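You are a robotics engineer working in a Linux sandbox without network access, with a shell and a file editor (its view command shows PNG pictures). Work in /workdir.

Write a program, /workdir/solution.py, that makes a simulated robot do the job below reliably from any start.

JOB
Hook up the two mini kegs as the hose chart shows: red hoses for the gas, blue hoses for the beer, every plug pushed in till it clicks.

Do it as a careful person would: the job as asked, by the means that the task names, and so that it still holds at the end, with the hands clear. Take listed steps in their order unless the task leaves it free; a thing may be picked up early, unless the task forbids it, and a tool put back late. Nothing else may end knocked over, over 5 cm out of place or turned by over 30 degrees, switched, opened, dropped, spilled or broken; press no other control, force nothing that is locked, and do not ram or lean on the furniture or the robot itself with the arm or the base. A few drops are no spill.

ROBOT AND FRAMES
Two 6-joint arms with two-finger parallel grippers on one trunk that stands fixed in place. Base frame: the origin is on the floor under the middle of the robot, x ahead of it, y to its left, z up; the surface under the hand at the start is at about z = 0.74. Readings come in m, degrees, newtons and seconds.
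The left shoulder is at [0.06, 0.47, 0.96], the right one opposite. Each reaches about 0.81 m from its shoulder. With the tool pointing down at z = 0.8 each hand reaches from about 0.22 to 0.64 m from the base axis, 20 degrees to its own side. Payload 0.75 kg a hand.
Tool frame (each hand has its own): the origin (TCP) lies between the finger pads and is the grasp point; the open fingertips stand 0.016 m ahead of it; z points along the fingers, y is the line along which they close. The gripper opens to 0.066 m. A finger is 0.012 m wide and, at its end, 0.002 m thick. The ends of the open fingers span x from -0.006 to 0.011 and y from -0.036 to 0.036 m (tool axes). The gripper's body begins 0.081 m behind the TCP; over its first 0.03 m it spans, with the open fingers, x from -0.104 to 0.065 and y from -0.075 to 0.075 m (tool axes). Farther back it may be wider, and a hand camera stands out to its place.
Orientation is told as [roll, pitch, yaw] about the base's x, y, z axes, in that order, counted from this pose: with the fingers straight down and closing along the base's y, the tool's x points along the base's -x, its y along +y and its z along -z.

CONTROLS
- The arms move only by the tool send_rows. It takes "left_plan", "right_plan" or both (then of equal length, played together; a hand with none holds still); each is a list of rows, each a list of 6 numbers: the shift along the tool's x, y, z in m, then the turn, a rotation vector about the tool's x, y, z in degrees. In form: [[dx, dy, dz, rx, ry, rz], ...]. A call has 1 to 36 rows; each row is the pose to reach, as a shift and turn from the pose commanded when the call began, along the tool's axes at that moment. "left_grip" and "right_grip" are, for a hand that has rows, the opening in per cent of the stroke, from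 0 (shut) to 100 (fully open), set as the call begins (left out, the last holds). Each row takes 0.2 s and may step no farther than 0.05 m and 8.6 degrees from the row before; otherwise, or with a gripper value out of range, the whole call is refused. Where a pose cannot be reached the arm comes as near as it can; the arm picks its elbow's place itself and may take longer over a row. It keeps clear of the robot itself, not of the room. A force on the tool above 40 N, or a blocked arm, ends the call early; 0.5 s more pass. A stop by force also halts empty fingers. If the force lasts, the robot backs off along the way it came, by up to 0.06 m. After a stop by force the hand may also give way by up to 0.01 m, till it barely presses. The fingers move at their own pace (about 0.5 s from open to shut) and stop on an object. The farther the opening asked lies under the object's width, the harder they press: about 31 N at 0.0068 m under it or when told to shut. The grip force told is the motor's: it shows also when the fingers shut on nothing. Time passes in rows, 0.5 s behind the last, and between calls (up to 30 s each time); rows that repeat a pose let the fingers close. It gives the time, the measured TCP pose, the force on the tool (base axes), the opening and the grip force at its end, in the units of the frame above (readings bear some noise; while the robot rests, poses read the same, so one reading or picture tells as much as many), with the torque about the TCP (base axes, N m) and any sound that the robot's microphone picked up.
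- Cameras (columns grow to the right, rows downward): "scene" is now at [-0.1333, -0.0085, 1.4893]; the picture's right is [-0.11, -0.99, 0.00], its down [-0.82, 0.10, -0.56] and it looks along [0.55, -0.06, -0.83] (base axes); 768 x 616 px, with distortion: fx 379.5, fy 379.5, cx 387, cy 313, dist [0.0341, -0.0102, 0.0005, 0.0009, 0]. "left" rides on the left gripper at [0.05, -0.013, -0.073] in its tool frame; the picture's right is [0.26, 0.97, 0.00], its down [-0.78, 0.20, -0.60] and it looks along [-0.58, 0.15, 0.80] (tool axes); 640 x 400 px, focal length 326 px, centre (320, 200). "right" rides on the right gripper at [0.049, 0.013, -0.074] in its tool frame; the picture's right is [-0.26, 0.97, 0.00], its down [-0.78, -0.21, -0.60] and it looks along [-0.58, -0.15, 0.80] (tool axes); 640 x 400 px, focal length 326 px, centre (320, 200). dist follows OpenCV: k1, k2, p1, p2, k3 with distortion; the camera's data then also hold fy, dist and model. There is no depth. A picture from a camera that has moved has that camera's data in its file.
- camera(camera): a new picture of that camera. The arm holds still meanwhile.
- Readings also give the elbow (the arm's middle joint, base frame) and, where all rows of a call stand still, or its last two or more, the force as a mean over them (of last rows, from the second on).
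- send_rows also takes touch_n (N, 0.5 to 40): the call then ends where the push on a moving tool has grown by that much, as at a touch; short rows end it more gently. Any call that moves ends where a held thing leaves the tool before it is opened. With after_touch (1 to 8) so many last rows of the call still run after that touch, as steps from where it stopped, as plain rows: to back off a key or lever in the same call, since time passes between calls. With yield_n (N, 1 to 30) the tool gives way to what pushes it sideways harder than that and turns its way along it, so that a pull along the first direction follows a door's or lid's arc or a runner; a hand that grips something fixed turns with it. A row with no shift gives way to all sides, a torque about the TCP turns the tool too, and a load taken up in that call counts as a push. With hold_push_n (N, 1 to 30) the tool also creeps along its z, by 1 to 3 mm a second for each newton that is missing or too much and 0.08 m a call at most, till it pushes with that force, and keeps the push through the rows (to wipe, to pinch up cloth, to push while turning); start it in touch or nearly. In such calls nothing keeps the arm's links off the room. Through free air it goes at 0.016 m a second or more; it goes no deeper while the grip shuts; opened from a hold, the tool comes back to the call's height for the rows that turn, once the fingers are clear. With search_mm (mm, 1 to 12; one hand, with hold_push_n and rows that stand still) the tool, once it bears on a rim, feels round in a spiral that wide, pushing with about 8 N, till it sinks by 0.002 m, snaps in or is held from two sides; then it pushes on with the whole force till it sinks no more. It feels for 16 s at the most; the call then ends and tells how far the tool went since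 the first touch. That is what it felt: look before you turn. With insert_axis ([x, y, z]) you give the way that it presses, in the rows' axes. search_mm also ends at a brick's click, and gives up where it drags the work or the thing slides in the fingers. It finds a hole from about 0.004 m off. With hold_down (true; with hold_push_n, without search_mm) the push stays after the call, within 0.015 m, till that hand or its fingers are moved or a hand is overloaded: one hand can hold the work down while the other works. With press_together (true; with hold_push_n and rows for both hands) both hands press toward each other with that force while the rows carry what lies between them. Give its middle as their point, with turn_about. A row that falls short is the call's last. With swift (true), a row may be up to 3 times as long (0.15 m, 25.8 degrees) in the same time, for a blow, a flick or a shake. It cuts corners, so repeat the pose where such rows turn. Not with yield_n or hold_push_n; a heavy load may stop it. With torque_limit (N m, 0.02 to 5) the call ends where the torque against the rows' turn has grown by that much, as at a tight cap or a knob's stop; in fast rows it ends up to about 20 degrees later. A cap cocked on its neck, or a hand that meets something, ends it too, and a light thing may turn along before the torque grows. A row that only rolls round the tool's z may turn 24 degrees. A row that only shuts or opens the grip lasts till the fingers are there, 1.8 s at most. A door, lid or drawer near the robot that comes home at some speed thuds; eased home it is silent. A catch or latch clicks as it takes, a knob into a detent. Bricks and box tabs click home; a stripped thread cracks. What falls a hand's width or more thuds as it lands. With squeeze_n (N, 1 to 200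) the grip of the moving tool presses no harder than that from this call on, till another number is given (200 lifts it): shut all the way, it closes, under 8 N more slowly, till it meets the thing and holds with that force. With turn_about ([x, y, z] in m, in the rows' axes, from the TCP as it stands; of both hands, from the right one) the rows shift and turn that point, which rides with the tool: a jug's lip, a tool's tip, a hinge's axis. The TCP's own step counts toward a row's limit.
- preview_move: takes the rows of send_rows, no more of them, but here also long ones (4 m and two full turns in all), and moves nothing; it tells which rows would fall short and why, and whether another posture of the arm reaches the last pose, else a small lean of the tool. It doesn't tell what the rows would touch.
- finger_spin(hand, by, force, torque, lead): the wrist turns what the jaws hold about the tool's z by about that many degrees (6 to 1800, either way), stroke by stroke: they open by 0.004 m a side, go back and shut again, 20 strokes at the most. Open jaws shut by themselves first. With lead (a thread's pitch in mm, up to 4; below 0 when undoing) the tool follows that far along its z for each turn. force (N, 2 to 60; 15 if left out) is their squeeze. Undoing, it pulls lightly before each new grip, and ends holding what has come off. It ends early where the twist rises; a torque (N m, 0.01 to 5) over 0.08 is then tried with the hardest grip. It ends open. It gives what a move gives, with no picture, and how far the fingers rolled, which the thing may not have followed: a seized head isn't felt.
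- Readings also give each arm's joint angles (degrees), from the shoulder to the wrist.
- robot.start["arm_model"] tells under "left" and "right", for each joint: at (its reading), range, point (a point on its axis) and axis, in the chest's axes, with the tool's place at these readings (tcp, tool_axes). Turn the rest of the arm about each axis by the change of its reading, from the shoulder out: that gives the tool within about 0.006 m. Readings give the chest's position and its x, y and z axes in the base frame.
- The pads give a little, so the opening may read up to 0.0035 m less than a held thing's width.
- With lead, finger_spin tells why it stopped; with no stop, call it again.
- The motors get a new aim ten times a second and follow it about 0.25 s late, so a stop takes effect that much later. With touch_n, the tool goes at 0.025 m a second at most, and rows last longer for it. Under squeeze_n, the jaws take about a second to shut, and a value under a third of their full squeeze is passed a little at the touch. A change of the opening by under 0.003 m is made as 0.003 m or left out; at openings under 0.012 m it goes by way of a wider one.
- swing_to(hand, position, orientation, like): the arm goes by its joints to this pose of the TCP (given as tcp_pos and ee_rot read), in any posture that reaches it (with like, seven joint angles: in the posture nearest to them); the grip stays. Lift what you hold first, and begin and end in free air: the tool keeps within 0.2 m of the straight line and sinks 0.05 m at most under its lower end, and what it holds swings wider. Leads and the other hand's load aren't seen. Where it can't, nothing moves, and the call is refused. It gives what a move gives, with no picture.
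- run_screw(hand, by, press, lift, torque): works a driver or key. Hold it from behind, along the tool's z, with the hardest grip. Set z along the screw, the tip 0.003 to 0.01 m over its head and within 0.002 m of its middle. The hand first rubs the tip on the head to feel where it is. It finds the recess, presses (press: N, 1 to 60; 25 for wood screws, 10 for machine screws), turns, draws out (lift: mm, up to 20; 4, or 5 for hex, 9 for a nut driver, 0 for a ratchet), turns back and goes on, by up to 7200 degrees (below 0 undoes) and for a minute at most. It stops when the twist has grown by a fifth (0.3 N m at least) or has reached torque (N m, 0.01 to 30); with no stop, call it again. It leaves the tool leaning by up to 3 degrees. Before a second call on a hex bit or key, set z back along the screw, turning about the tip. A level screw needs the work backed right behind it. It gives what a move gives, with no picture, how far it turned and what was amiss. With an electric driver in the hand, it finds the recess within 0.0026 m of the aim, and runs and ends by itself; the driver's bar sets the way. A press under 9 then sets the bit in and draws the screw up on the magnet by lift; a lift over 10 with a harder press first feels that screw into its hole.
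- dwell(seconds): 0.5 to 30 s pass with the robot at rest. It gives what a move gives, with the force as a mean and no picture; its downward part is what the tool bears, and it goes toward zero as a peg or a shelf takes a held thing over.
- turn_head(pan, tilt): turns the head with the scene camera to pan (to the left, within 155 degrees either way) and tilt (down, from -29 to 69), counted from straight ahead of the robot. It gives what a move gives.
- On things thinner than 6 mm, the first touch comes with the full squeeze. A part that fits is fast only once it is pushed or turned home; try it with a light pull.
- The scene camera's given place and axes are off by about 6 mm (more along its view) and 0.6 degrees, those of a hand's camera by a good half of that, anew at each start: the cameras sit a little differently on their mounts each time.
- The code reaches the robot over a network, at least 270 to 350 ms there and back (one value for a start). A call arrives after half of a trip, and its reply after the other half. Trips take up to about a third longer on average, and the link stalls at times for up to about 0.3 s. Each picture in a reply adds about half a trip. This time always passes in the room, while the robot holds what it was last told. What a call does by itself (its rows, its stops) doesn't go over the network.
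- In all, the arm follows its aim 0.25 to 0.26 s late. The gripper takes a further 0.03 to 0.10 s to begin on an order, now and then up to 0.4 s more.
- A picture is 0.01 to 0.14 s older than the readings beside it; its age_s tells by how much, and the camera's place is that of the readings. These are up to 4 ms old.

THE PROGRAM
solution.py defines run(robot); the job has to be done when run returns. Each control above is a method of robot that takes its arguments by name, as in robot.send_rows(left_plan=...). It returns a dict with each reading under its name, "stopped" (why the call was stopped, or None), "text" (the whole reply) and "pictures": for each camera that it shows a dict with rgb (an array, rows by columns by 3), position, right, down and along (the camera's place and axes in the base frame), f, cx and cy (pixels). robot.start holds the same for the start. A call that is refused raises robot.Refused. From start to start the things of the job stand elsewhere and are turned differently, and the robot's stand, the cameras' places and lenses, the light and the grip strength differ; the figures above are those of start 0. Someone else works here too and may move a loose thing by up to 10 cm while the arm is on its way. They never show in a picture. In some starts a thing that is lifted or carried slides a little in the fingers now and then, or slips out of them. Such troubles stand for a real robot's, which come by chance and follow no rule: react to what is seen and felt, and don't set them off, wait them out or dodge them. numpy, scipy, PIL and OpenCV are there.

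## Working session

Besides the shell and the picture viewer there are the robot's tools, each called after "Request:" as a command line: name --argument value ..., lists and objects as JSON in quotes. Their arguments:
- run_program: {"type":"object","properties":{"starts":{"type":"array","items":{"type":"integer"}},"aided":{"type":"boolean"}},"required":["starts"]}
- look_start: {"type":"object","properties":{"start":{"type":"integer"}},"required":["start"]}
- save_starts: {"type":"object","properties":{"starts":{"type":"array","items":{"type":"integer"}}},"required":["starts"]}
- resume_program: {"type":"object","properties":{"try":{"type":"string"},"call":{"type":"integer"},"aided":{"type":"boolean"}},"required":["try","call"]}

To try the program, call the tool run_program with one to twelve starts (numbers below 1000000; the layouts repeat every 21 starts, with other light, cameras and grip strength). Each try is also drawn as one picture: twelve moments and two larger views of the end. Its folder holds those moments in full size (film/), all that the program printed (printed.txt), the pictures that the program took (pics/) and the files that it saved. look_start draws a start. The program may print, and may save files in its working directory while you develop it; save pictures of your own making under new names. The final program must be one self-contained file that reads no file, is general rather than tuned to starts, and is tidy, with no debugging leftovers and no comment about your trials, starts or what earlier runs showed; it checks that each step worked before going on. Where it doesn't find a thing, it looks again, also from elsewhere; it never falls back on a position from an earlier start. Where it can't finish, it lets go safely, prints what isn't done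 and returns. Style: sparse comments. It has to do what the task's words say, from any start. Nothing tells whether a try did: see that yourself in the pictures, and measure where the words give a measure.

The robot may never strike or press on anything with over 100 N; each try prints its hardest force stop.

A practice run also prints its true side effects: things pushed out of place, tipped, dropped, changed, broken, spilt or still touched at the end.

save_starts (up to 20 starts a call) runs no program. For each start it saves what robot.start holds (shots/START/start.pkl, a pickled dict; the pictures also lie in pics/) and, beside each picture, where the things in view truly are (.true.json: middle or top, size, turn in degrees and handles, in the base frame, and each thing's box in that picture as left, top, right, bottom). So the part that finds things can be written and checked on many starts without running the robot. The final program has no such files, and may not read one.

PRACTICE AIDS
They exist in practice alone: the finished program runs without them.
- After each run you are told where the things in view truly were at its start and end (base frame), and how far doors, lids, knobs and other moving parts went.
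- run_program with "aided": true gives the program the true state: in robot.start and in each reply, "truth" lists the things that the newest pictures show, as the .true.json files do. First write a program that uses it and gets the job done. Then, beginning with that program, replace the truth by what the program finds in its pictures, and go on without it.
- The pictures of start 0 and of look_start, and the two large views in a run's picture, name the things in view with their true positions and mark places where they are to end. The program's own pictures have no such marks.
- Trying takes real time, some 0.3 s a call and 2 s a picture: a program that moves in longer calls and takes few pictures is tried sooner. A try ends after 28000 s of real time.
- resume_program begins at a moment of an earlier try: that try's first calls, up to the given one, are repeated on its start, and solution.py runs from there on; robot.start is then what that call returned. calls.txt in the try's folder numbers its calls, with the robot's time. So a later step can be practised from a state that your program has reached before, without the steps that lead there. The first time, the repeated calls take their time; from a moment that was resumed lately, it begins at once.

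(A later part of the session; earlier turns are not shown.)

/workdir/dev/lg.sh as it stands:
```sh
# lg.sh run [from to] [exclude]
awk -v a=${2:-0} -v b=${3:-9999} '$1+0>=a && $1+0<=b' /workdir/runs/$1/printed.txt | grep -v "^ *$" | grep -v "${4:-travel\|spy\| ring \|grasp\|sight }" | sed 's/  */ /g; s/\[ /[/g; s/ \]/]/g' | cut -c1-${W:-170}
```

```bash
cd /workdir/dev; sed -n 401,770p p_job.py
```

```text
        room, options = self.room(arm), []
        for wait, plug in self.rests:
            wait += 3 * sum(norm(plug.centre - place) < 0.05 for place in self.rested)
            for axis in (plug.axis, unit(plug.axis * [1, 1, 0])):
                cost, _, R = room.grasp(Part(plug.centre, axis), min(held_pitch(self.held), PITCH))
                options.append((wait + cost, R, Part(plug.centre, axis)))
        cost, R, plug = min(options, key=first)
        self.log('put down', cost, plug.centre)  #D
        if not np.isfinite(cost):
            raise Trouble('there is no room to put the plug down')
        R = turn_onto(R @ self.held.axis, plug.axis) @ R
        p = plug.centre - R @ self.held.centre
        self.expected = plug.centre
        self.rested.append(plug.centre)
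        self.travel(arm, (p + 0.07 * UP, R))
        arm.nudge(p + 0.008 * UP, R, 0.01)
        self.back_away(arm, 60)

    def drag(self, view, anchor, spots):
        """Pinches the hose of a plug that cannot be seen or taken, and swings it round to a better place."""
        socket, options = self.sockets[anchor], []
        middle = socket * [1, 1, 0] + (BENCH + 0.03) * UP
        radii, ways = np.arange(0.38, 0.15, -0.025), circle(1, 360)[95:266]
        places = middle + radii[:, None, None] * ways
        gaps = gaps_from(view, self.colour, socket + 0.02 * UP, places.reshape(-1, 3)).reshape(len(radii), -1)
        for i, arm, flip, dip in itertools.product(range(2, len(radii)), self.arms, (0, np.pi), (1.57, 1.1)):
            def pinch(azimuth, radius, height):
                return middle + radius * level(azimuth) + (height - 0.03) * UP, facing(azimuth + flip, dip)

            room, start = self.room(arm), bearing(ways[gaps[i].argmin()])
            grip = pinch(start, radii[i], 0.022)
            cost = (gaps[i].min() + gaps[i - 2].min() - 2 * gaps.min()) / 0.02 - 25 * radii[i] + 3 * (dip < 1.5)
            cost += room.cost(*grip, weight=30) + 50 * (grip[0][0] < 0.26) + 3 * self.tries_at(Part(grip[0], UP), arm)
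            for wait, spot in spots[:8] if cost < 40 else []:
                turn = wrapped(bearing(spot.axis) - start)
                turns = np.linspace(0, turn, 2 + int(abs(turn) / 0.2))
                path = [grip, *(pinch(start + t, radii[i] - 0.03, 0.1) for t in turns)]
                path.append(pinch(start + turn, radii[i] - 0.02, 0.035))
                bother = wait + room.cost(*path[-2]) + room.cost(*path[-1]) + abs(turn) + 20 * max(0, 0.35 - abs(turn))
                options.append((cost + bother, arm, path, spot))
        cost, arm, path, spot = min(options, key=first, default=[np.inf] * 4)
        if gaps.min() > 0.3 or cost > 40:
            raise Trouble('the loose end of a hose was not found')
        self.log('DRAG', arm.side, cost, gaps.min(), path[0][0], path[-1][0])  #D
        self.arm = arm
        self.tried.append((path[0][0], arm))
        self.travel(arm, backed(*path[0], 0.12), grip=100)
        self.spy(arm.side)  #D
        arm.nudge(*path[0])
        self.spy(arm.side)  #D
        arm.grip(0)
        self.log('  pinched', arm.reading('grip_width'))  #D
        if arm.reading('grip_width') < 0.0005:
            raise Trouble('the fingers missed the hose')
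        arm.trace([pose for a, b in zip([arm.pose] + path[1:], path[1:]) for pose in between(a, b, 0.015, 4)])
        self.spy()  #D
        self.expected = spot.centre
        self.back_away(arm, 60)

    def depth(self, arm, ring):
        p, R = arm.pose
        return (ring.centre - p - R @ tip_of(self.held)) @ ring.axis

    def enter(self, arm, ring, azimuth):
        """Works the tip into the socket as far as the catch, and gives the ring as last seen; None if it fails."""
        def over(height, offset=(0, 0)):
            forward = unit(np.cross(level(azimuth + np.pi / 2), ring.axis))
            tip = ring.centre + height * ring.axis + offset[0] * forward + offset[1] * np.cross(ring.axis, forward)
            return holding(self.held, tip, upright(self.held, azimuth, ring.axis))

        clicks = self.clicks
        for offset in AIM_OFFSETS:
            arm.nudge(*over(0.006, offset), 0.005)
            ring = self.sight_ring(arm, ring, 0.005) or ring
            for height in (0.004, 0.001, -0.002):
                if height < 0: pre = (arm.pose[0] - over(0)[0]) @ rot(UP * azimuth) * 1000  #D
                arm.nudge(*over(height, offset))
            if self.depth(arm, ring) < -0.005:
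                self.log('  BLOCKED', self.depth(arm, ring) * 1000)  #D
                break
            arm.press(-ring.axis, 10, 3)
            self.log('  try', offset * 1000, 'pre', pre.round(1), 'end', ((arm.pose[0] - over(0)[0]) @ rot(UP * azimuth) * 1000).round(1), arm.reading('wrist_force'))  #D
            if 0.0028 < self.depth(arm, ring) < 0.006:
                arm.press(-ring.axis, 13, 2)
            arm.relax()
            self.check_hold(arm)
            self.log('  depth', self.depth(arm, ring) * 1000)  #D
            if 0.0045 < self.depth(arm, ring) < 0.015 or self.clicks > clicks:
                return ring
            arm.rise((0.009 + self.depth(arm, ring)) * ring.axis, 0.003)
        arm.rise(0.03 * ring.axis, 0.006)
        return None

    def straighten(self, arm, ring, azimuth, held, leeway):
        """Stands the plug upright about the part of its stem that is in the socket."""
        p, R = arm.pose
        deep = self.depth(arm, ring) / 2
        tip = p + R @ (tip_of(self.held) - deep * self.held.axis) - deep * ring.axis
        self.log('  lean', (np.degrees(-R @ self.held.axis - ring.axis) @ rot(UP * azimuth)).round(1), 'hole', ((tip - ring.centre) @ rot(UP * azimuth) * 1000).round(1))  #D
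        if norm(np.cross(tip - ring.centre, ring.axis)) > leeway:
            raise Trouble('the plug is beside its socket')
        arm.nudge(*holding(held, tip, upright(held, azimuth, ring.axis)))

    def push_home(self, arm, ring, azimuth):
        """Presses the plug in till it clicks, and takes it anew whenever it sits low or askew in the fingers."""
        clicks, leeway = self.clicks, 0.0065
        for force, sway in ((16, 0), (18, 2.5), (20, 4), (24, 2), (24, 4), (28, 3)):
            if jutting(self.held) < 0.017 or abs(held_pitch(self.held) - self.pitch) > (10 if force > 18 else 16):
                self.log('  regrip')  #D
                higher = hold_at(self.pitch)._replace(centre=GRASP_POINT + 0.002 * hold_at(self.pitch).axis)
                arm.grip(40)
                self.straighten(arm, ring, azimuth, higher, leeway)
                arm.grip(0)
                self.held, leeway = higher, 0.012
                self.check_hold(arm)
            self.straighten(arm, ring, azimuth, self.held, leeway)
            p0 = arm.pose[0]  #D
            arm.press(-ring.axis, force, 3, sway)
            self.log('  push', force, ((arm.pose[0] - p0) @ rot(UP * azimuth) * 1000).round(1), arm.reading('wrist_force'))  #D
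            if self.clicks > clicks:
                return
            arm.relax()
            self.check_hold(arm)
        raise Trouble('the plug does not click')

    def plug_in(self, arm, name, far_end):
        socket, clicks = self.sockets[name], self.clicks
        dislike = fouling(far_end - socket)
        for _ in range(3):
            self.shift = np.zeros(3)
            costs = self.room(arm).insertion(socket, self.held) + dislike
            ring = self.sight_socket(arm, name, AZIMUTHS[costs.argmin()], far_end)
            self.spy()  #D
            self.need_good_hold()
            costs = self.room(arm).insertion(ring.centre, self.held) + dislike
            azimuth = AZIMUTHS[costs.argmin()]
            self.log('insert', name, arm.side, 'cost', costs.min(), 'az', np.degrees(azimuth))  #D
            if costs.min() > 25:
                raise Trouble(f'there is no room for the hand at {name}')
            ring = self.approach(arm, ring, azimuth)
            ring = ring and self.enter(arm, ring, azimuth)
            if ring:
                break
            self.log('NOT ENTERED')  #D
            dislike += 3 * np.exp(-((AZIMUTHS - azimuth) / 0.2) ** 2)
        else:
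            raise Trouble(f'the plug does not go into {name}')
        self.spy()  #D
        if self.clicks == clicks:
            self.push_home(arm, ring, azimuth)
        self.filled.add(name)
        self.log('SEATED', name)  #D
        self.back_away(arm, 45, 0.03)
        self.slip_out(arm)
        self.spy()  #D

    # Choosing what to do

    def spots(self, view, socket, partner):
        """Places where the loose end of a hose in this socket could wait, as (cost, plug), best first."""
        place, goal = self.sockets[socket], self.sockets[partner]
        free = ndimage.distance_transform_edt(cv2.blur(np.maximum(*view.colour.values()), (3, 3)) < 0.3)
        plugs = [plug for colour in view.colour for plug in self.bench_plugs(view, colour) if plug.score > 0.8]
        rooms = [self.room(arm) for arm in self.arms]
        costs = [min(room.best_pitch(goal)[1] + fouling(place - goal)) for room in rooms]
        reach = 0.33 if place[2] > 0.86 else 0.375

        def lying(turn, radius):
            way = -level(np.radians(turn))
            return Part(place * [1, 1, 0] + radius * way + (BENCH + 0.013) * UP, nose_down(way, place))

        options = []
        for turn, radius in itertools.product((-68, -58, -48, -38, -26, 26, 38, 48, 58, 68), (reach, reach - 0.03)):
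            plug = lying(turn, radius)
            if not self.sockets['tap STOUT'][1] < plug.centre[1] < self.sockets['regulator OUT'][1] + 0.1:
                continue
            # The plug trails behind the hand, which mostly leaves it nearer to the equipment than planned.
            landings = [lying(turn + np.sign(turn) * miss, radius - 0.015) for miss in (-4, 5, 14)]
            cost = min((cost + np.mean([min(room.grasp(landing)[0], 24) for landing in landings])
                        for room, cost in zip(rooms, costs) if cost < 20), default=np.inf)
            cost += ((abs(turn) - 50) / 20) ** 2 + 10 * (reach - radius) + max(0, (0.34 - plug.centre[0]) / 0.04) ** 2
            cost += 2 * (plug.axis[1] * (goal - place)[1] < 0 and 'OUT' not in socket + partner)
            clearance = sample(free, view.project(plug.centre[None]))[0] * view.depth(plug.centre) / view.f
            cost += max(0, 1 - clearance / 0.03)
            cost += sum(3 * max(0, 1 - norm(other.centre - plug.centre) / 0.08) for other in plugs)
            options.append((cost, plug))
        return sorted(options, key=first)

    def crowding(self, view, plug):
        """How much hose lies where the fingers would come down beside a plug."""
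        side = unit(np.cross(UP, plug.axis))
        places = np.array([plug.centre + s * plug.axis + t * side for s in (-0.008, 0, 0.008)
                           for t in (-0.024, -0.019, 0.019, 0.024)])
        return sample(np.maximum(*view.colour.values()), view.project(places)).mean()

    def rests_beyond(self, view, plug):
        """Places to lay a loose hose's plug down again, as (cost, plug). Farther out draws the hose straight."""
        way = np.array([0, np.copysign(1, plug.axis[1]), 0])
        own = np.clip(plug.centre[0] - 0.08 * plug.axis[0], 0.3, self.sockets['splitter IN'][0] - 0.15)
        for x, out in itertools.product((own, (own + 0.32) / 2, 0.32), (0.14, 0.07, 0)):
            y = np.clip(plug.centre[1] + way[1] * out, self.sockets['tap STOUT'][1] - 0.08,
                        self.sockets['regulator OUT'][1] + 0.1)
            rest = Part(np.array([x, y, BENCH + 0.009]), way)
            grasp = min(15, *(self.room(arm).grasp(rest)[0] for arm in self.arms))
            yield grasp + 20 * (0.14 - out) + 10 * abs(x - own) + 6 * self.crowding(view, rest), rest

    def first_end(self, ends):
        """Plugs any loose hose into one of the two sockets, or first draws out one that lies in a tight place."""
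        for view in self.overviews():
            plugs = [Part(centre, unit(axis * [1, 1, 0]), score) for centre, axis, score in self.bench_plugs(view)]
            grasps = [(self.room(arm).grasp(plug)[0] + 12 * self.crowding(view, plug) + 3 * self.tries_at(plug, arm)
                       + 30 * max(0, 0.95 - plug.score), arm, plug) for arm in self.arms for plug in plugs]
            easiest = min(grasps, key=first, default=[np.inf])
            if np.isfinite(easiest[0]):
                break
        else:
            raise Trouble(f'no loose {self.colour} hose was found within reach')
        _, grasp, name, spot = min(self.openings(view, grasps, ends), key=first, default=(0, [np.inf], None, None))
        tight = grasp[0] > max(easiest[0] + 8, 16)
        cost, arm, plug = easiest if tight else grasp
        self.log('FIRST', name, arm.side, 'cost', _, cost, 'TIGHT' * int(tight), plug.centre, plug.axis, 'spot', spot and spot.centre)  #D
        self.pitch = PITCH if tight else self.room(arm).best_pitch(self.sockets[name])[0]
        self.rests = list(self.rests_beyond(view, plug))
        self.pick(arm, plug, None, plugs)
        if not tight:
            self.mend_hold(arm, None)
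            self.expected, self.doubts = spot.centre, [(7, other.centre) for other in plugs]
            self.plant(arm, spot)
            self.plug_in(arm, name, spot.centre)

    def openings(self, view, grasps, ends):
        """The ways to begin with a hose, as (cost, grasp, socket, spot for its other end)."""
        for name, partner in (ends, ends[::-1]):
            spots = self.spots(view, name, partner)
            dislike = 2 * ('BEER' in name) + ('splitter' in name)
            for arm in self.arms:
                pitch, reach = self.room(arm).best_pitch(self.sockets[name])
                ways = [(wait + min(reach + fouling(spot.axis)) + dangling(arm, hold_at(pitch - 3), spot)[0], spot)
                        for wait, spot in spots if wait < spots[0][0] + 10 and np.isfinite(reach.min())]
                for grasp, (bother, spot) in itertools.product(grasps, ways):
                    cost = grasp[0] + bother + dislike + 5 * (grasp[2].axis[1] * spot.axis[1] > 0)
                    if grasp[1] is arm and np.isfinite(cost):
                        yield cost, grasp, name, spot

    def second_end(self, anchor, name):
        """Plugs in the other end, or moves it first to where an arm that reaches the socket can take it."""
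        for view in self.overviews():
            plugs = self.bench_plugs(view)
            plug = self.free_end(view, plugs, anchor)
            if plug is not None:
                break
        self.rests = self.spots(view, anchor, name)[:8]
        options = []
        if plug is not None:
            heading, outward = unit(np.array([plug.axis, plug.centre - self.sockets[anchor]]) * [1, 1, 0])
            way = unit(np.copysign(2, heading @ outward) * heading + outward)
            plug = Part(plug.centre, nose_down(way, self.sockets[anchor]))
            holds = [self.room(arm).best_pitch(self.sockets[name]) for arm in self.arms]
            easiest = min(costs.min() for _, costs in holds)
            for arm, (pitch, costs) in zip(self.arms, holds):
                cost = self.room(arm, self.anchored(anchor, plug)).grasp(plug, pitch)[0] + 4 * self.tries_at(plug, arm)
                options.append((cost + min(costs.min() - easiest, 9), costs.min() < max(18, easiest + 1), arm, pitch))
        cost, reaches, arm, self.pitch = min(options, key=first, default=(np.inf, False, None, PITCH))
        if plug is not None: self.log('SECOND', name, arm.side, 'cost', cost, reaches, plug.centre)  #D
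        if cost > 15 + 5 * self.drags:
            self.drags += 1
            self.drag(view, anchor, self.rests)
            self.doubts += [(4, other.centre) for other in plugs]
            return
        self.pick(arm, plug, anchor, plugs)
        if reaches:
            self.mend_hold(arm, anchor)
            self.stand_up(arm, anchor)
            self.plug_in(arm, name, self.sockets[anchor])

    def clear_hands(self):
        """Lays down what a hand still holds, and parks both arms."""
        for attempt in range(3):
            try:
                if self.held is not None and self.arm.reading('grip_width') > 0.004 and attempt < 2:
                    self.put_down(self.arm)
                elif self.arm is not None:
                    self.back_away(self.arm, 60)
            except Trouble as trouble:
                print('Trying again:', trouble)
                self.log('TROUBLE in recovery', trouble)  #D
        for arm in self.arms:
            self.park(arm)
        self.shift = np.zeros(3)

    def prepare(self):
        """Finds the sockets, and eases a keg back off any hose that it stands on, as the hose would drag it along."""
        view = self.survey()
        for names in (SOCKETS[4:6], SOCKETS[6:8]):
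            keg = home = np.mean([self.sockets[name] for name in names], 0)
            depth = 0.005
            while depth < 0.06 and norm(keg - home) < KEG_LEEWAY - 0.004 and stands_on_hose(view, keg):
                try:
                    self.shove(home, depth)
                except Trouble as trouble:
                    print('Trying again:', trouble)
                    self.log('TROUBLE', trouble)  #D
                self.clear_hands()
                view = self.survey()
                keg = np.mean([self.sockets[name] for name in names], 0)
                depth += min(0.013, KEG_LEEWAY - norm(keg - home))
                self.log('keg', keg - home, stands_on_hose(view, keg))  #D

    def shove(self, keg, depth):
        """Pushes low on a keg's wall with the open fingertips, this far beyond where the wall stood at first."""
        options = []
        for arm, azimuth, dip in itertools.product(self.arms, (0, -0.15, 0.15, -0.3, 0.3), (0.55, 0.7, 0.85)):
            R = facing(azimuth, dip)
            wall = keg * [1, 1, 0] - 0.06 * level(azimuth) + (BENCH + 0.06) * UP - 0.016 * R[:, 2]
            cost = self.room(arm).cost(wall - 0.05 * level(azimuth), R) + 10 * abs(azimuth) + dip
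            options.append((cost, arm, wall, level(azimuth), R))
        cost, arm, wall, way, R = min(options, key=first)
        self.log('SHOVE', arm.side, cost, wall, way, R[:, 2], depth)  #D
        if cost > 12:
            raise Trouble('there is no room to ease a keg off a hose')
        self.arm = arm
        self.travel(arm, (wall - 0.05 * way + 0.05 * UP, R), grip=100)
        arm.nudge(wall - 0.03 * way, R)
        self.spy(arm.side)  #D
        arm.nudge(wall + depth * way, R, 0.003)
        self.log('  shoved', arm.pose[0] - wall, arm.reading('wrist_force'))  #D
        self.spy()  #D
        self.back_away(arm, 100)

    def connect(self, colour, *ends):
        self.colour, self.tried, self.rested, self.drags = colour, [], [], 0
        for _ in range(14):
            todo = [name for name in ends if name not in self.filled]
            try:
                self.clear_hands()
                if not todo:
                    return
                if len(todo) == 2:
                    self.first_end(ends)
                else:
                    self.second_end(ends[ends[0] == todo[0]], todo[0])
            except Trouble as trouble:
                print('Trying again:', trouble)
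                self.log('TROUBLE', trouble)  #D
                self.troubles = getattr(self, 'troubles', 0) + 1  #D
                self.spy()  #D
                if self.troubles >= STOP: raise RuntimeError  #D
        self.clear_hands()
        if not self.filled.issuperset(ends):
            raise Trouble(f'the hose from {ends[0]} to {ends[1]} could not be connected')


def run(robot):
    job = Job(robot)
    try:
        for arm in job.arms:
            job.calibrate(arm)
            job.park(arm)
        job.prepare()
        if STOP == 0: return  #D
        for hose in HOSES:
            job.connect(*hose)
    except Trouble as trouble:
        print('Giving up:', trouble)
    job.look('scene')  #D
    missing = [name for name in SOCKETS if name not in job.filled]
    print('Not plugged in: ' + ', '.join(missing) if missing else 'All five hoses are plugged in.')
```

```bash
cd /workdir; W=220 sh dev/lg.sh 042_start30 308 360 'zzzz'; echo ------; W=220 sh dev/lg.sh 042_start38 229 256 zzzz; echo -----; W=220 sh dev/lg.sh 042_start25 146 172 zzzz
```

```text
308 612 held [1.9 0. 8.7] pitch 46.6 side -0.2 0.654 0.016 [([0.569, 0.253, 0.836], 3)]
308 612 lean [-0.8 1.5 0.] hole [-0.2 -0.5 -9.9]
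310 620 heard send_rows snap
310 620 push 18 [0.5 0.1 -5.4] [9.3, -6.2, 18.9]
310 620 SEATED splitter STOUT
313 626 slip out -4.35 [0.3107 0.1651 0.9028] [-0.2465 -0.0789 -0.9659]
315 630 spy scene [([0.57, 0.305, 0.832], 1, 108.0), ([0.602, 0.148, 0.933], 0, -174.0), ([0.57, 0.253, 0.832], 0, -160.0)]
315 630 travel left [0.25 0.45 1.1] cost 0.0 gap 0.139
317 635 free end [(None, None, 5.2), ([0.4, 0.552], 1.3, 0.8), ([0.444, -0.044], 1.3, 11.3), ([0.498, 0.43], 1.3, 10.1)] [0.3501 0.5154 0.753]
317 635 SECOND stout keg GAS left cost 3.103 True [0.4 0.552 0.75]
317 635 grasp left cost 3.663 pitch 34.415 y_z 0.0 skew 12.364
317 635 travel left [0.4223 0.5438 0.8579] cost 0.389 gap 0.018
319 644 sight [([0.391, 0.544, 0.756], [-0.81, 0.53, -0.25], 0.79)] [([0.386, 0.547, 0.751], 74)]
319 644 grasp left cost 2.442 pitch 35.796 y_z -0.201 skew 12.727
321 647 sight [([0.391, 0.545, 0.754], [-0.81, 0.54, -0.22], 0.79)] [([0.386, 0.547, 0.751], 74)]
321 647 grasp left cost 3.812 pitch 31.756 y_z -0.203 skew 13.077
322 649 TROUBLE the left arm was stopped: stopped in row 5 (left hand): the force on the tool passed its limit at 40 N (the readings are from after the stop); the commanded pose is now the measured one
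323 649 spy scene [([0.57, 0.305, 0.832], 1, 108.0), ([0.602, 0.148, 0.933], 0, -174.0), ([0.57, 0.253, 0.832], 0, -160.0)]
326 656 travel left [0.25 0.45 1.1] cost 0.0 gap 0.096
329 661 free end [(None, None, 5.2), ([0.4, 0.552], 1.3, 0.0), ([0.498, 0.43], 1.3, 10.0), ([0.444, -0.044], 1.3, 11.2)] [0.4 0.552 0.75]
329 661 SECOND stout keg GAS left cost 7.103 True [0.4 0.552 0.75]
329 661 grasp left cost 3.663 pitch 34.415 y_z 0.0 skew 12.364
329 661 travel left [0.4223 0.5438 0.8579] cost 0.388 gap 0.018
331 669 sight [([0.391, 0.544, 0.756], [-0.81, 0.53, -0.25], 0.78)] [([0.386, 0.547, 0.751], 74)]
331 669 grasp left cost 2.444 pitch 35.803 y_z -0.201 skew 12.714
333 672 sight [([0.392, 0.544, 0.754], [-0.81, 0.53, -0.25], 0.82)] [([0.386, 0.547, 0.751], 74)]
333 672 grasp left cost 2.704 pitch 35.764 y_z -0.201 skew 12.839
334 674 TROUBLE the left arm was stopped: stopped in row 5 (left hand): the force on the tool passed its limit at 55 N (the readings are from after the stop); the commanded pose is now the measured one
335 674 spy scene [([0.57, 0.305, 0.832], 1, 108.0), ([0.602, 0.148, 0.933], 0, -174.0), ([0.57, 0.253, 0.832], 0, -160.0)]
338 681 travel left [0.25 0.45 1.1] cost 0.0 gap 0.103
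341 685 free end [(None, None, 5.2), ([0.4, 0.552], 1.3, 0.0), ([0.498, 0.43], 1.3, 10.0), ([0.444, -0.044], 1.3, 11.2)] [0.4 0.552 0.75]
341 685 SECOND stout keg GAS left cost 11.103 True [0.4 0.552 0.75]
341 685 grasp left cost 3.663 pitch 34.415 y_z 0.0 skew 12.364
341 685 travel left [0.4223 0.5438 0.8579] cost 0.388 gap 0.018
343 694 sight [([0.391, 0.544, 0.756], [-0.81, 0.53, -0.25], 0.8)] [([0.386, 0.547, 0.751], 74)]
343 694 grasp left cost 2.423 pitch 35.795 y_z -0.201 skew 12.727
345 697 sight [([0.391, 0.545, 0.754], [-0.81, 0.54, -0.22], 0.81)] [([0.386, 0.547, 0.751], 74)]
345 697 grasp left cost 3.868 pitch 31.718 y_z -0.203 skew 13.205
346 699 TROUBLE the left arm was stopped: stopped in row 5 (left hand): the force on the tool passed its limit at 40 N (the readings are from after the stop); the commanded pose is now the measured one
347 699 spy scene [([0.57, 0.305, 0.832], 1, 108.0), ([0.602, 0.148, 0.933], 0, -174.0), ([0.57, 0.253, 0.832], 0, -160.0)]
350 705 travel left [0.25 0.45 1.1] cost 0.0 gap 0.103
353 710 free end [(None, None, 5.2), ([0.4, 0.552], 1.3, 0.0), ([0.498, 0.43], 1.3, 10.0), ([0.444, -0.044], 1.3, 11.2)] [0.4 0.552 0.75]
353 710 SECOND stout keg GAS left cost 15.103 True [0.4 0.552 0.75]
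353 710 DRAG left -3.321 0.029 [0.4331 0.5258 0.762] [0.3564 0.4345 0.775]
353 710 travel left [0.4448 0.5047 0.882] cost 0.0 gap 0.055
356 729 pinched 0.002
358 734 spy scene [([0.57, 0.305, 0.832], 1, 108.0), ([0.602, 0.148, 0.933], 0, -174.0), ([0.317, 0.466, 0.758], 62, 38.0), ([0.57, 0.253, 0.832], 0, -160.0)]
------
229 451 heard send_rows snap
229 451 push 18 [-0.3 0.4 -5.9] [14.7, -11.9, 20.0]
229 451 SEATED pale keg GAS
232 458 slip out 0.688 [0.4215 0.132 0.9579] [0.2487 -0.0716 -0.9659]
234 461 spy scene [([0.446, 0.285, 0.754], 62, 44.0), ([0.613, 0.057, 0.933], 2, 165.0)]
234 461 travel left [0.25 0.45 1.1] cost 0.0 gap 0.181
236 466 free end [(None, None, 6.0), ([0.272, 0.278], 1.3, 13.0), ([0.26, -0.188], 1.3, 13.0), ([0.458, 0.272], 1.2, 1.1), ([0.504, 0.314], 1.2, 9.5), ([0.458, -0.152], 1.2, 13.0), ([0.5, 0.27], 0.7, 3.7), ([0.582, 0.25]
236 466 SECOND splitter PALE left cost 3.618 True [0.458 0.272 0.75]
236 466 grasp left cost 5.873 pitch 30.989 y_z 0.0 skew 12.556
236 466 travel left [0.4418 0.2777 0.8591] cost 0.0 gap 0.069
238 474 sight [([0.444, 0.283, 0.76], [-0.86, 0.31, -0.4], 0.79)] [([0.446, 0.285, 0.754], 62)]
238 474 grasp left cost 8.268 pitch 22.153 y_z 0.19 skew 10.995
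240 477 sight [([0.445, 0.29, 0.758], [-0.84, 0.31, -0.45], 0.78)] [([0.446, 0.285, 0.754], 62)]
240 477 grasp left cost 8.279 pitch 22.168 y_z 0.186 skew 11.072
242 479 sight [([0.447, 0.292, 0.758], [-0.85, 0.3, -0.42], 0.8)] [([0.446, 0.285, 0.754], 62)]
242 479 grasp left cost 8.706 pitch 22.033 y_z 0.188 skew 10.397
244 481 sight [([0.448, 0.292, 0.758], [-0.86, 0.3, -0.42], 0.74)] [([0.446, 0.285, 0.754], 62)]
244 481 grasp left cost 8.846 pitch 21.975 y_z 0.189 skew 10.108
246 483 sight [([0.448, 0.292, 0.758], [-0.86, 0.3, -0.42], 0.77)] [([0.446, 0.285, 0.754], 62)]
246 483 grasp left cost 9.108 pitch 21.982 y_z 0.189 skew 10.142
247 486 shut 17.3 [-0.8772 0.0799 -0.69]
249 488 held [3.1 -1.5 10.3] pitch 20.9 side -1.0 0.688 0.017 [([0.45, 0.277, 0.813], 63)]
249 488 MEND 1.205 [0.4043 0.2684 0.7548] [-0.1515 0.6383 -0.7547]
249 488 travel left [0.4037 0.2709 0.8076] cost 0.024 gap 0.045
251 497 TROUBLE the left arm was stopped: stopped in row 12 (left hand): the force on the tool passed its limit at 40 N (the readings are from after the stop); the commanded pose is now the measured one
252 497 spy scene [([0.613, 0.057, 0.933], 2, 165.0)]
254 502 put down 0.727 [0.3481 0.2497 0.753]
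254 502 travel left [0.3542 0.2468 0.8316] cost 0.0 gap 0.076
-----
146 295 heard send_rows snap
146 295 push 18 [-0.1 -1.3 -7.7] [14.3, 7.1, 20.9]
146 295 SEATED stout keg BEER
149 301 slip out -3.681 [0.3184 -0.1164 1.001] [-0.2474 0.0761 -0.9659]
151 306 spy scene [([0.568, -0.181, 0.933], 1, -16.0), ([0.371, -0.402, 0.755], 60, 138.0), ([0.616, -0.002, 0.933], 1, -143.0), ([0.598, -0.305, 0.9], 0, -90.0)]
151 306 travel right [0.25 -0.45 1.1] cost 0.0 gap 0.171
153 310 free end [(None, None, 6.0), ([0.388, -0.406], 1.2, 1.3), ([0.558, -0.43], 0.6, 5.6)] [0.3352 -0.3636 0.753]
153 310 SECOND tap STOUT right cost 7.4 True [0.388 -0.406 0.75]
153 310 grasp right cost 6.238 pitch 26.827 y_z 0.746 skew -11.104
153 310 travel right [0.4117 -0.4914 0.8177] cost 0.0 gap 0.074
155 318 sight [([0.386, -0.399, 0.768], [-0.84, -0.17, -0.51], 0.82)] [([0.371, -0.402, 0.755], 60)]
155 318 grasp right cost 4.723 pitch 27.236 y_z 0.745 skew -10.557
157 320 sight [([0.385, -0.4, 0.766], [-0.84, -0.18, -0.51], 0.8)] [([0.371, -0.402, 0.755], 60)]
157 320 grasp right cost 4.693 pitch 26.965 y_z 0.743 skew -10.967
159 322 sight [([0.384, -0.401, 0.765], [-0.84, -0.19, -0.51], 0.79)] [([0.371, -0.402, 0.755], 60)]
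159 322 grasp right cost 4.744 pitch 26.385 y_z 0.746 skew -11.711
161 325 sight [([0.383, -0.401, 0.765], [-0.84, -0.19, -0.5], 0.81)] [([0.371, -0.402, 0.755], 60)]
161 325 grasp right cost 4.78 pitch 26.262 y_z 0.748 skew -11.848
163 327 sight [([0.383, -0.401, 0.764], [-0.84, -0.19, -0.51], 0.81)] [([0.371, -0.402, 0.755], 60)]
163 327 grasp right cost 4.763 pitch 26.38 y_z 0.747 skew -11.699
164 329 shut 16.5 [-0.1306 -0.1919 -0.5216]
166 332 held [1.7 1.3 10.1] pitch 24.8 side -1.2 0.789 0.016 [([0.376, -0.394, 0.812], 64)]
166 332 MEND 3.207 [0.3316 -0.363 0.7555] [-0.26 -0.6023 -0.7547]
166 332 travel right [0.3308 -0.365 0.8075] cost 0.204 gap 0.047
168 340 TROUBLE the right arm was stopped: stopped in row 12 (right hand): the force on the tool passed its limit at 40 N (the readings are from after the stop); the commanded pose is now the measured one
169 340 spy scene [([0.568, -0.181, 0.933], 1, -16.0), ([0.616, -0.002, 0.933], 1, -143.0), ([0.598, -0.305, 0.9], 0, -90.0)]
171 344 put down 3.598 [0.3352 0.0058 0.753]
171 344 travel right [0.3388 0.0011 0.8315] cost 0.1 gap 0.064
```

```bash
cd /workdir; W=220 sh dev/lg.sh 042_start2 30 90 'zzzz'; for s in 2 21 25 26 34 38; do echo == $s; grep -A6 MEND runs/042_start$s/printed.txt | grep -v "travel\|spy" | cut -c1-170; done
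```

```text
 31 53 held [3.4 1.4 10.3] pitch 41.4 side 1.5 0.412 0.018 [([0.526, -0.399, 0.961], 59)]
 31 53 rings [([-0.003, 0.01, 0.009], 0.95, 2.58), ([-0.004, -0.07, 0.008], 0.87, -1.39)]
 32 53 spy scene [([0.439, -0.103, 0.76], 40, -94.0), ([0.526, -0.399, 0.961], 59, -52.0)]
 32 53 insert tap PALE right cost 2.016 az 88.0
 34 57 held [3.4 1.4 10.3] pitch 41.4 side 1.5 0.422 0.018 [([0.621, -0.36, 0.94], 55)]
 34 57 ring [(array([0.5989, -0.3079, 0.9002]), array([-0.002, -0.049, 0.999]), 0.96)]
 36 60 held [3.4 1.4 10.3] pitch 41.4 side 1.5 0.474 0.018 [([0.596, -0.319, 0.923], 55)]
 36 60 ring [(array([0.5993, -0.3088, 0.8992]), array([-0.006, -0.038, 0.999]), 0.64)]
 38 63 held [3.4 1.4 10.3] pitch 41.4 side 1.5 0.461 0.018 [([0.598, -0.31, 0.923], 56)]
 38 63 ring [(array([0.5992, -0.3081, 0.8988]), array([0.003, -0.04 , 0.999]), 0.8)]
 42 74 try [-0.7 0.] pre [-0.8 -0.6 0.2] end [-2.5 3. -14.5] [10.6, 0.3, 9.2]
 44 75 held [3.4 1.4 10.3] pitch 41.4 side 1.5 0.386 0.018 [([0.594, -0.312, 0.903], 65)]
 44 75 depth 14.513
 45 75 spy scene [([0.446, -0.097, 0.757], 81, -71.0), ([0.595, -0.312, 0.903], 65, -45.0)]
 45 75 lean [1.9 -0.4 0.] hole [-3.5 3.3 -14.7]
 47 84 push 16 [1.2 1.3 -5.9] [0.3, 1.1, 18.5]
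 49 86 held [3.4 1.4 10.3] pitch 41.4 side 1.5 0.252 0.018 [([0.593, -0.312, 0.901], 80)]
 49 86 lean [1.5 0.4 0.] hole [-3.1 4.3 -19.4]
 51 95 push 18 [1. 0.6 -4.2] [15.9, 2.8, 24.7]
 53 97 held [3.4 1.4 10.3] pitch 41.4 side 1.5 0.169 0.018 [([0.592, -0.313, 0.9], 88)]
 53 97 lean [1.3 0.2 0.] hole [-3.8 5.3 -22.6]
 53 97 TROUBLE the plug is beside its socket
 54 97 spy scene [([0.446, -0.097, 0.757], 81, -71.0), ([0.592, -0.313, 0.9], 88, -4.0)]
 56 102 put down 0.0 [0.3681 -0.477 0.749]
 56 102 travel right [0.3693 -0.4676 0.8244] cost 0.624 gap 0.027
 62 121 travel right [0.25 -0.45 1.1] cost 0.0 gap 0.061
 64 126 FIRST tap PALE right cost 10.863 1.611 [0.398 -0.518 0.75] [0.9397 -0.342 0.] spot [0.343 -0.1138 0.753]
 64 126 grasp right cost 1.611 pitch 43.0 y_z 0.208 skew 0.0
 64 126 travel right [0.3472 -0.4788 0.8417] cost 0.207 gap 0.022
 66 140 sight [([0.385, -0.507, 0.755], [0.87, -0.31, 0.38], 0.91)] [([0.395, -0.501, 0.755], 113)]
 66 140 grasp right cost 9.389 pitch 8.0 y_z 0.192 skew 0.0
 68 143 sight [([0.386, -0.505, 0.755], [0.87, -0.3, 0.39], 0.87)] [([0.395, -0.501, 0.755], 113)]
 68 143 grasp right cost 9.377 pitch 8.0 y_z 0.192 skew 0.0
 70 145 sight [([0.387, -0.506, 0.755], [0.89, -0.31, 0.34], 0.78)] [([0.395, -0.501, 0.755], 113)]
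 70 145 grasp right cost 9.564 pitch 8.0 y_z 0.195 skew 0.0
 72 147 sight [([0.387, -0.506, 0.754], [0.89, -0.31, 0.34], 0.75)] [([0.395, -0.501, 0.755], 113)]
 72 147 grasp right cost 9.606 pitch 8.0 y_z 0.196 skew 0.0
 74 149 sight [([0.388, -0.506, 0.754], [0.89, -0.31, 0.33], 0.7)] [([0.395, -0.501, 0.755], 113)]
 74 149 grasp right cost 9.616 pitch 7.956 y_z 0.196 skew -0.221
 76 151 sight [([0.388, -0.506, 0.754], [0.89, -0.3, 0.33], 0.72)] [([0.395, -0.501, 0.755], 113)]
 76 151 grasp right cost 9.617 pitch 7.906 y_z 0.196 skew -0.474
 77 153 shut 16.6 [1.4902 0.2022 -0.1975]
 79 155 held [0.1 1.7 9.2] pitch 3.3 side 1.1 0.843 0.017 [([0.394, -0.504, 0.815], 113)]
 79 155 MEND 1.584 [0.3217 -0.4709 0.7559] [-0. -0.6561 -0.7547]
 79 155 travel right [0.3217 -0.4764 0.8082] cost 0.002 gap 0.079
 81 165 TROUBLE the right arm was stopped: stopped in row 10 (right hand): the force on the tool passed its limit at 40 N (the readings are from after the stop); the commanded pose is now the measured one
 82 165 spy scene []
 84 169 put down 4.1 [0.32 -0.477 0.749]
 84 169 travel right [0.3216 -0.4763 0.8282] cost 0.0 gap 0.086
 89 179 travel right [0.25 -0.45 1.1] cost 0.0 gap 0.123
== 2
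 79  155 MEND 1.584 [ 0.3217 -0.4709  0.7559] [-0.     -0.6561 -0.7547]
Trying again: the right arm was stopped: stopped in row 10 (right hand): the force on the tool passed its limit at 40 N (the readings are from after the stop); the comman
 81  165 TROUBLE the right arm was stopped: stopped in row 10 (right hand): the force on the tool passed its limit at 40 N (the readings are from after the stop); the com
 84  169 put down 4.1 [ 0.32  -0.477  0.749]
== 21
336  648 MEND inf [0.3686 0.0375 0.754 ] [-0.439   0.4875 -0.7547]
336  648 stand up 0.018 15.0
340  658   held [ 5.2 -0.9 10.3] pitch 26.3 side -1.4 0.81 0.016 [([0.486, 0.014, 0.897], 15)]
340  658   rings [([-0.005, 0.02, -0.0], 0.93, 2.39), ([-0.006, 0.125, 0.001], 0.95, -7.89), ([-0.005, 0.073, -0.0], 0.51, -2.32)]
== 25
166  332 MEND 3.207 [ 0.3316 -0.363   0.7555] [-0.26   -0.6023 -0.7547]
Trying again: the right arm was stopped: stopped in row 12 (right hand): the force on the tool passed its limit at 40 N (the readings are from after the stop); the comman
168  340 TROUBLE the right arm was stopped: stopped in row 12 (right hand): the force on the tool passed its limit at 40 N (the readings are from after the stop); the com
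171  344 put down 3.598 [0.3352 0.0058 0.753 ]
== 26
361  729 MEND inf [0.3486 0.0678 0.7567] [-0.439   0.4875 -0.7547]
Trying again: the plug sits badly in the fingers
361  729 TROUBLE the plug sits badly in the fingers
364  734 put down 3.484 [0.3286 0.0885 0.753 ]
--
384  776 MEND inf [0.3124 0.0297 0.7566] [-0.517   0.4039 -0.7547]
Trying again: the plug sits badly in the fingers
384  776 TROUBLE the plug sits badly in the fingers
387  781 put down 5.733 [0.2894 0.0465 0.753 ]
== 34
185  362 MEND 4.71 [ 0.3557 -0.0429  0.7545] [-0.1515  0.6383 -0.7547]
187  377   pressed [0.0085 0.0086 0.007 ] [2.4, 4.3, 17.9]
190  380   held [2.1 0.8 7.7] pitch 38.8 side 0.2 0.769 0.016 [([0.356, -0.024, 0.806], 90)]
190  380 stand up 2.365 35.0
== 38
249  488 MEND 1.205 [0.4043 0.2684 0.7548] [-0.1515  0.6383 -0.7547]
Trying again: the left arm was stopped: stopped in row 12 (left hand): the force on the tool passed its limit at 40 N (the readings are from after the stop); the commande
251  497 TROUBLE the left arm was stopped: stopped in row 12 (left hand): the force on the tool passed its limit at 40 N (the readings are from after the stop); the comma
254  502 put down 0.727 [0.3481 0.2497 0.753 ]
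```

```bash
cd /workdir; W=220 sh dev/lg.sh 042_start2 0 31 'zzzz'; python3 dev/show.py 042_start2 3 0.7 20-34; cp v/m.png v/a.png;  python3 dev/show.py 042_start30 2 0.8 319-323 347
```

```text
 2 1 mount left [1.47 -0.67 -4.52] 0.739
 4 3 mount left [1.73 -0.8 -4.52] 0.731
 6 6 mount right [3.2 2.53 2.94] 0.874
 8 8 mount right [2.27 1.74 2.92] 0.818
 10 10 survey [0.63 0.76 0.31 0.65 0.64] [0.567 0.32] [0.569 0.246] [0.569 0.194] [0.569 0.142] [0.6046 0.0479] [0.6094 -0.0079] [0.553 -0.129] [0.553 -0.185] [0.603 -0.317] [0.603 -0.397]
 11 10 FIRST tap PALE right cost 10.252 0.0 [0.382 -0.432 0.75] [0.1736 -0.9848 0.] spot [0.343 -0.1138 0.753]
 11 10 grasp right cost 0.0 pitch 43.0 y_z 0.0 skew 0.0
 11 10 travel right [0.3714 -0.3718 0.842] cost 0.0 gap 0.071
 13 22 sight [([0.366, -0.412, 0.748], [0.05, -1.0, 0.0], 0.85)] [([0.377, -0.42, 0.749], 90)]
 13 22 grasp right cost 0.0 pitch 43.0 y_z 0.0 skew 0.0
 15 24 sight [([0.367, -0.413, 0.747], [0.05, -1.0, -0.0], 0.86)] [([0.377, -0.42, 0.749], 90)]
 15 24 grasp right cost 0.0 pitch 43.0 y_z 0.0 skew 0.0
 17 26 sight [([0.368, -0.414, 0.748], [0.05, -1.0, 0.0], 0.84)] [([0.377, -0.42, 0.749], 90)]
 17 26 grasp right cost 0.0 pitch 43.0 y_z -0.0 skew 0.0
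 19 29 sight [([0.369, -0.414, 0.748], [0.05, -1.0, -0.0], 0.82)] [([0.377, -0.42, 0.749], 90)]
 19 29 grasp right cost 0.0 pitch 43.0 y_z -0.0 skew 0.0
 21 31 sight [([0.369, -0.415, 0.747], [0.04, -1.0, 0.01], 0.83)] [([0.377, -0.42, 0.749], 90)]
 21 31 grasp right cost 0.0 pitch 43.0 y_z 0.0 skew 0.11
 22 33 shut 16.5 [-1.0799 -0.3799 -1.5322]
 24 35 held [3.4 1.4 10.3] pitch 41.4 side 1.5 0.834 0.016 [([0.374, -0.422, 0.805], 91)]
 24 35 plant 0.546 [0.343 -0.1138 0.753]
 24 35 travel right [0.3335 -0.1864 1.1513] cost 0.0 gap 0.069
 27 44 spy scene [([0.431, -0.106, 0.768], 4, -105.0), ([0.338, -0.189, 1.147], 58, 166.0)]
 29 47 spy scene [([0.439, -0.103, 0.76], 40, -94.0), ([0.401, -0.237, 1.057], 59, 166.0)]
 29 47 travel right [0.5297 -0.4043 0.9791] cost 0.202 gap 0.029
 31 53 held [3.4 1.4 10.3] pitch 41.4 side 1.5 0.412 0.018 [([0.526, -0.399, 0.961], 59)]
 31 53 rings [([-0.003, 0.01, 0.009], 0.95, 2.58), ([-0.004, -0.07, 0.008], 0.87, -1.39)]
Trying again: the plug is beside its socket
Trying again: the right arm was stopped: stopped in row 10 (right hand): the force on the tool passed its limit at 40 N (the readings are from after the stop); the commanded pose is now the measured one
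Trying again: the plug sits badly in the fingers
Trying again: the plug sits badly in the fingers
All five hoses are plugged in.
```

View /workdir/v/a.png

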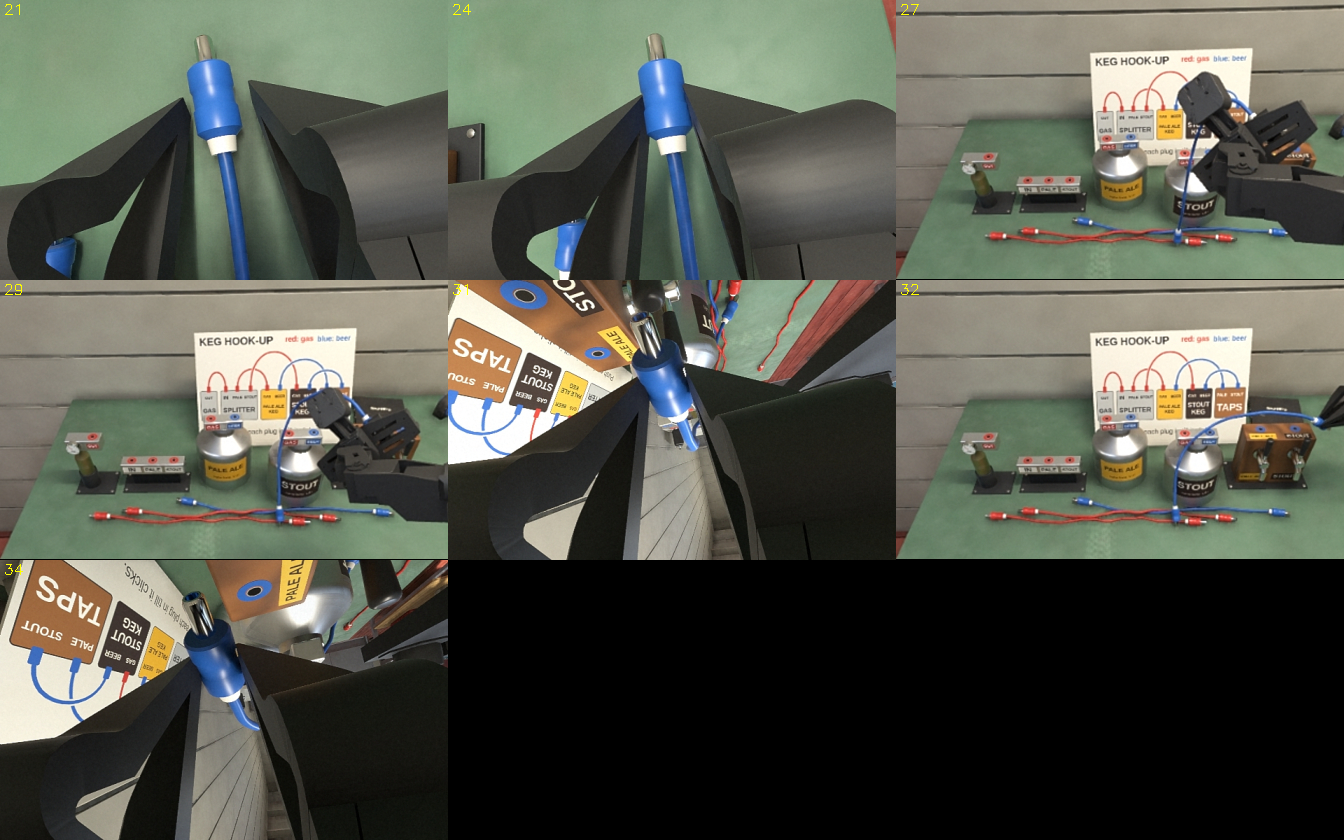

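View /workdir/v/m.png

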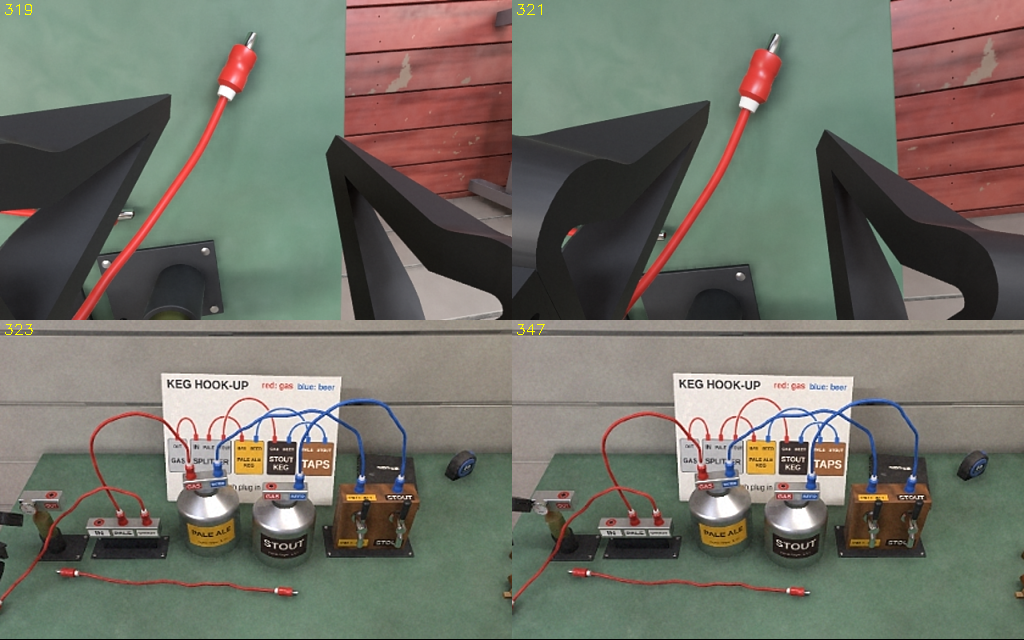

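```bash
cd /workdir; cat dev/d_tape.py | head -70; ls runs/042_start30; sed -n '322,324p' runs/042_start30/calls.txt | cut -c1-300
```

```text
import pickle, os, time
class Tape:
    """Development only: records replies, and replays an earlier try up to a call."""
    def __init__(self, robot, old=None, upto=0):
        self.robot, self.n, self.old = robot, 0, []
        self.Refused = getattr(robot, 'Refused', KeyError)
        self.out = open('tape.pkl', 'wb') if robot is not None else None
        if old:
            f = open(old + '/tape.pkl', 'rb')
            while len(self.old) <= upto:
                try: self.old.append(pickle.load(f))
                except EOFError: break
            self.start = self.keep(self.old.pop(0))
        else:
            self.start = self.keep(('start', None, self.pack(robot.start)))
    def pack(self, r):
        if isinstance(r, str): return r
        r = dict(r); r['pictures'] = {k: dict(v, rgb=cv2.imencode('.png', np.asarray(v['rgb']))[1]) for k, v in (r.get('pictures') or {}).items()}
        return r
    def keep(self, e):
        if self.out: pickle.dump(e, self.out); self.out.flush()
        if isinstance(e[2], str): raise self.Refused(e[2])
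        r = dict(e[2]); r['pictures'] = {k: dict(v, rgb=cv2.imdecode(v['rgb'], -1)) for k, v in r['pictures'].items()}
        return r
    def real(self, tag, name, a):
        self.n += 1
        try: r = self.pack(getattr(self.robot, name)(**a))
        except self.Refused as e: r = str(e)
        return self.keep((tag, a, r))
    def skip(self):
        while self.old and self.old[0][0] == 'spy':
            self.n += 1; self.keep(self.old.pop(0))
    def spy(self, camera):
        if self.old and self.old[0][0] == 'spy':
            self.n += 1; return self.keep(self.old.pop(0))
        if not self.old and self.robot is not None and camera in SPY: return self.real('spy', 'camera', dict(camera=camera))
        return {}
    def __getattr__(self, name):
        def call(**a):
            self.skip()
            if self.old:
                self.n += 1; e = self.old.pop(0)
                assert e[0] == name, ('replay differs', self.n, e[0], name)
                return self.keep(e)
            if self.robot is None: raise SystemExit
            return self.real(name, name, a)
        return call
_run = run
def run(robot):
    np.set_printoptions(precision=4, suppress=True, linewidth=220, legacy='1.25')
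    try:
        _run(Tape(robot, *RESUME))
    except Exception:
        import traceback; print(traceback.format_exc())
    print('\n' * 30 + ' ' * 3000)
def preset(robot, folder, call):
    """Development only: goes on from the state of an earlier try, whatever the program has become since."""
    f, T = open(folder + '/tape.pkl', 'rb'), []
    while len(T) <= call: T.append(pickle.load(f))
    tape = Tape.__new__(Tape)
    tape.robot, tape.n, tape.old, tape.Refused, tape.out = robot, call, [], robot.Refused, open('tape.pkl', 'wb')
    E = [tape.keep(e) if not isinstance(e[2], str) else {} for e in T]
    tape.start = E[0]
    job = Job(tape)
    L = [l for l in open(folder + '/printed.txt').read().split('\n') if l[:3].strip().isdigit() and int(l[:3]) <= call]
    print('\n'.join(l for l in L if ' survey ' in l or 'SEATED' in l or ' mount ' in l))
    for e in E: job.state = {**job.state, **e}
    job.sockets = find_sockets(View(E[[int(l[:3]) for l in L if ' survey ' in l][-1]]['pictures']['scene']))[0]
calls.txt
film
film.png
pics
printed.txt
solution.py
tape.pkl
322 649.9 s send_rows
323 650.3 s camera
324 652.0 s send_rows
```

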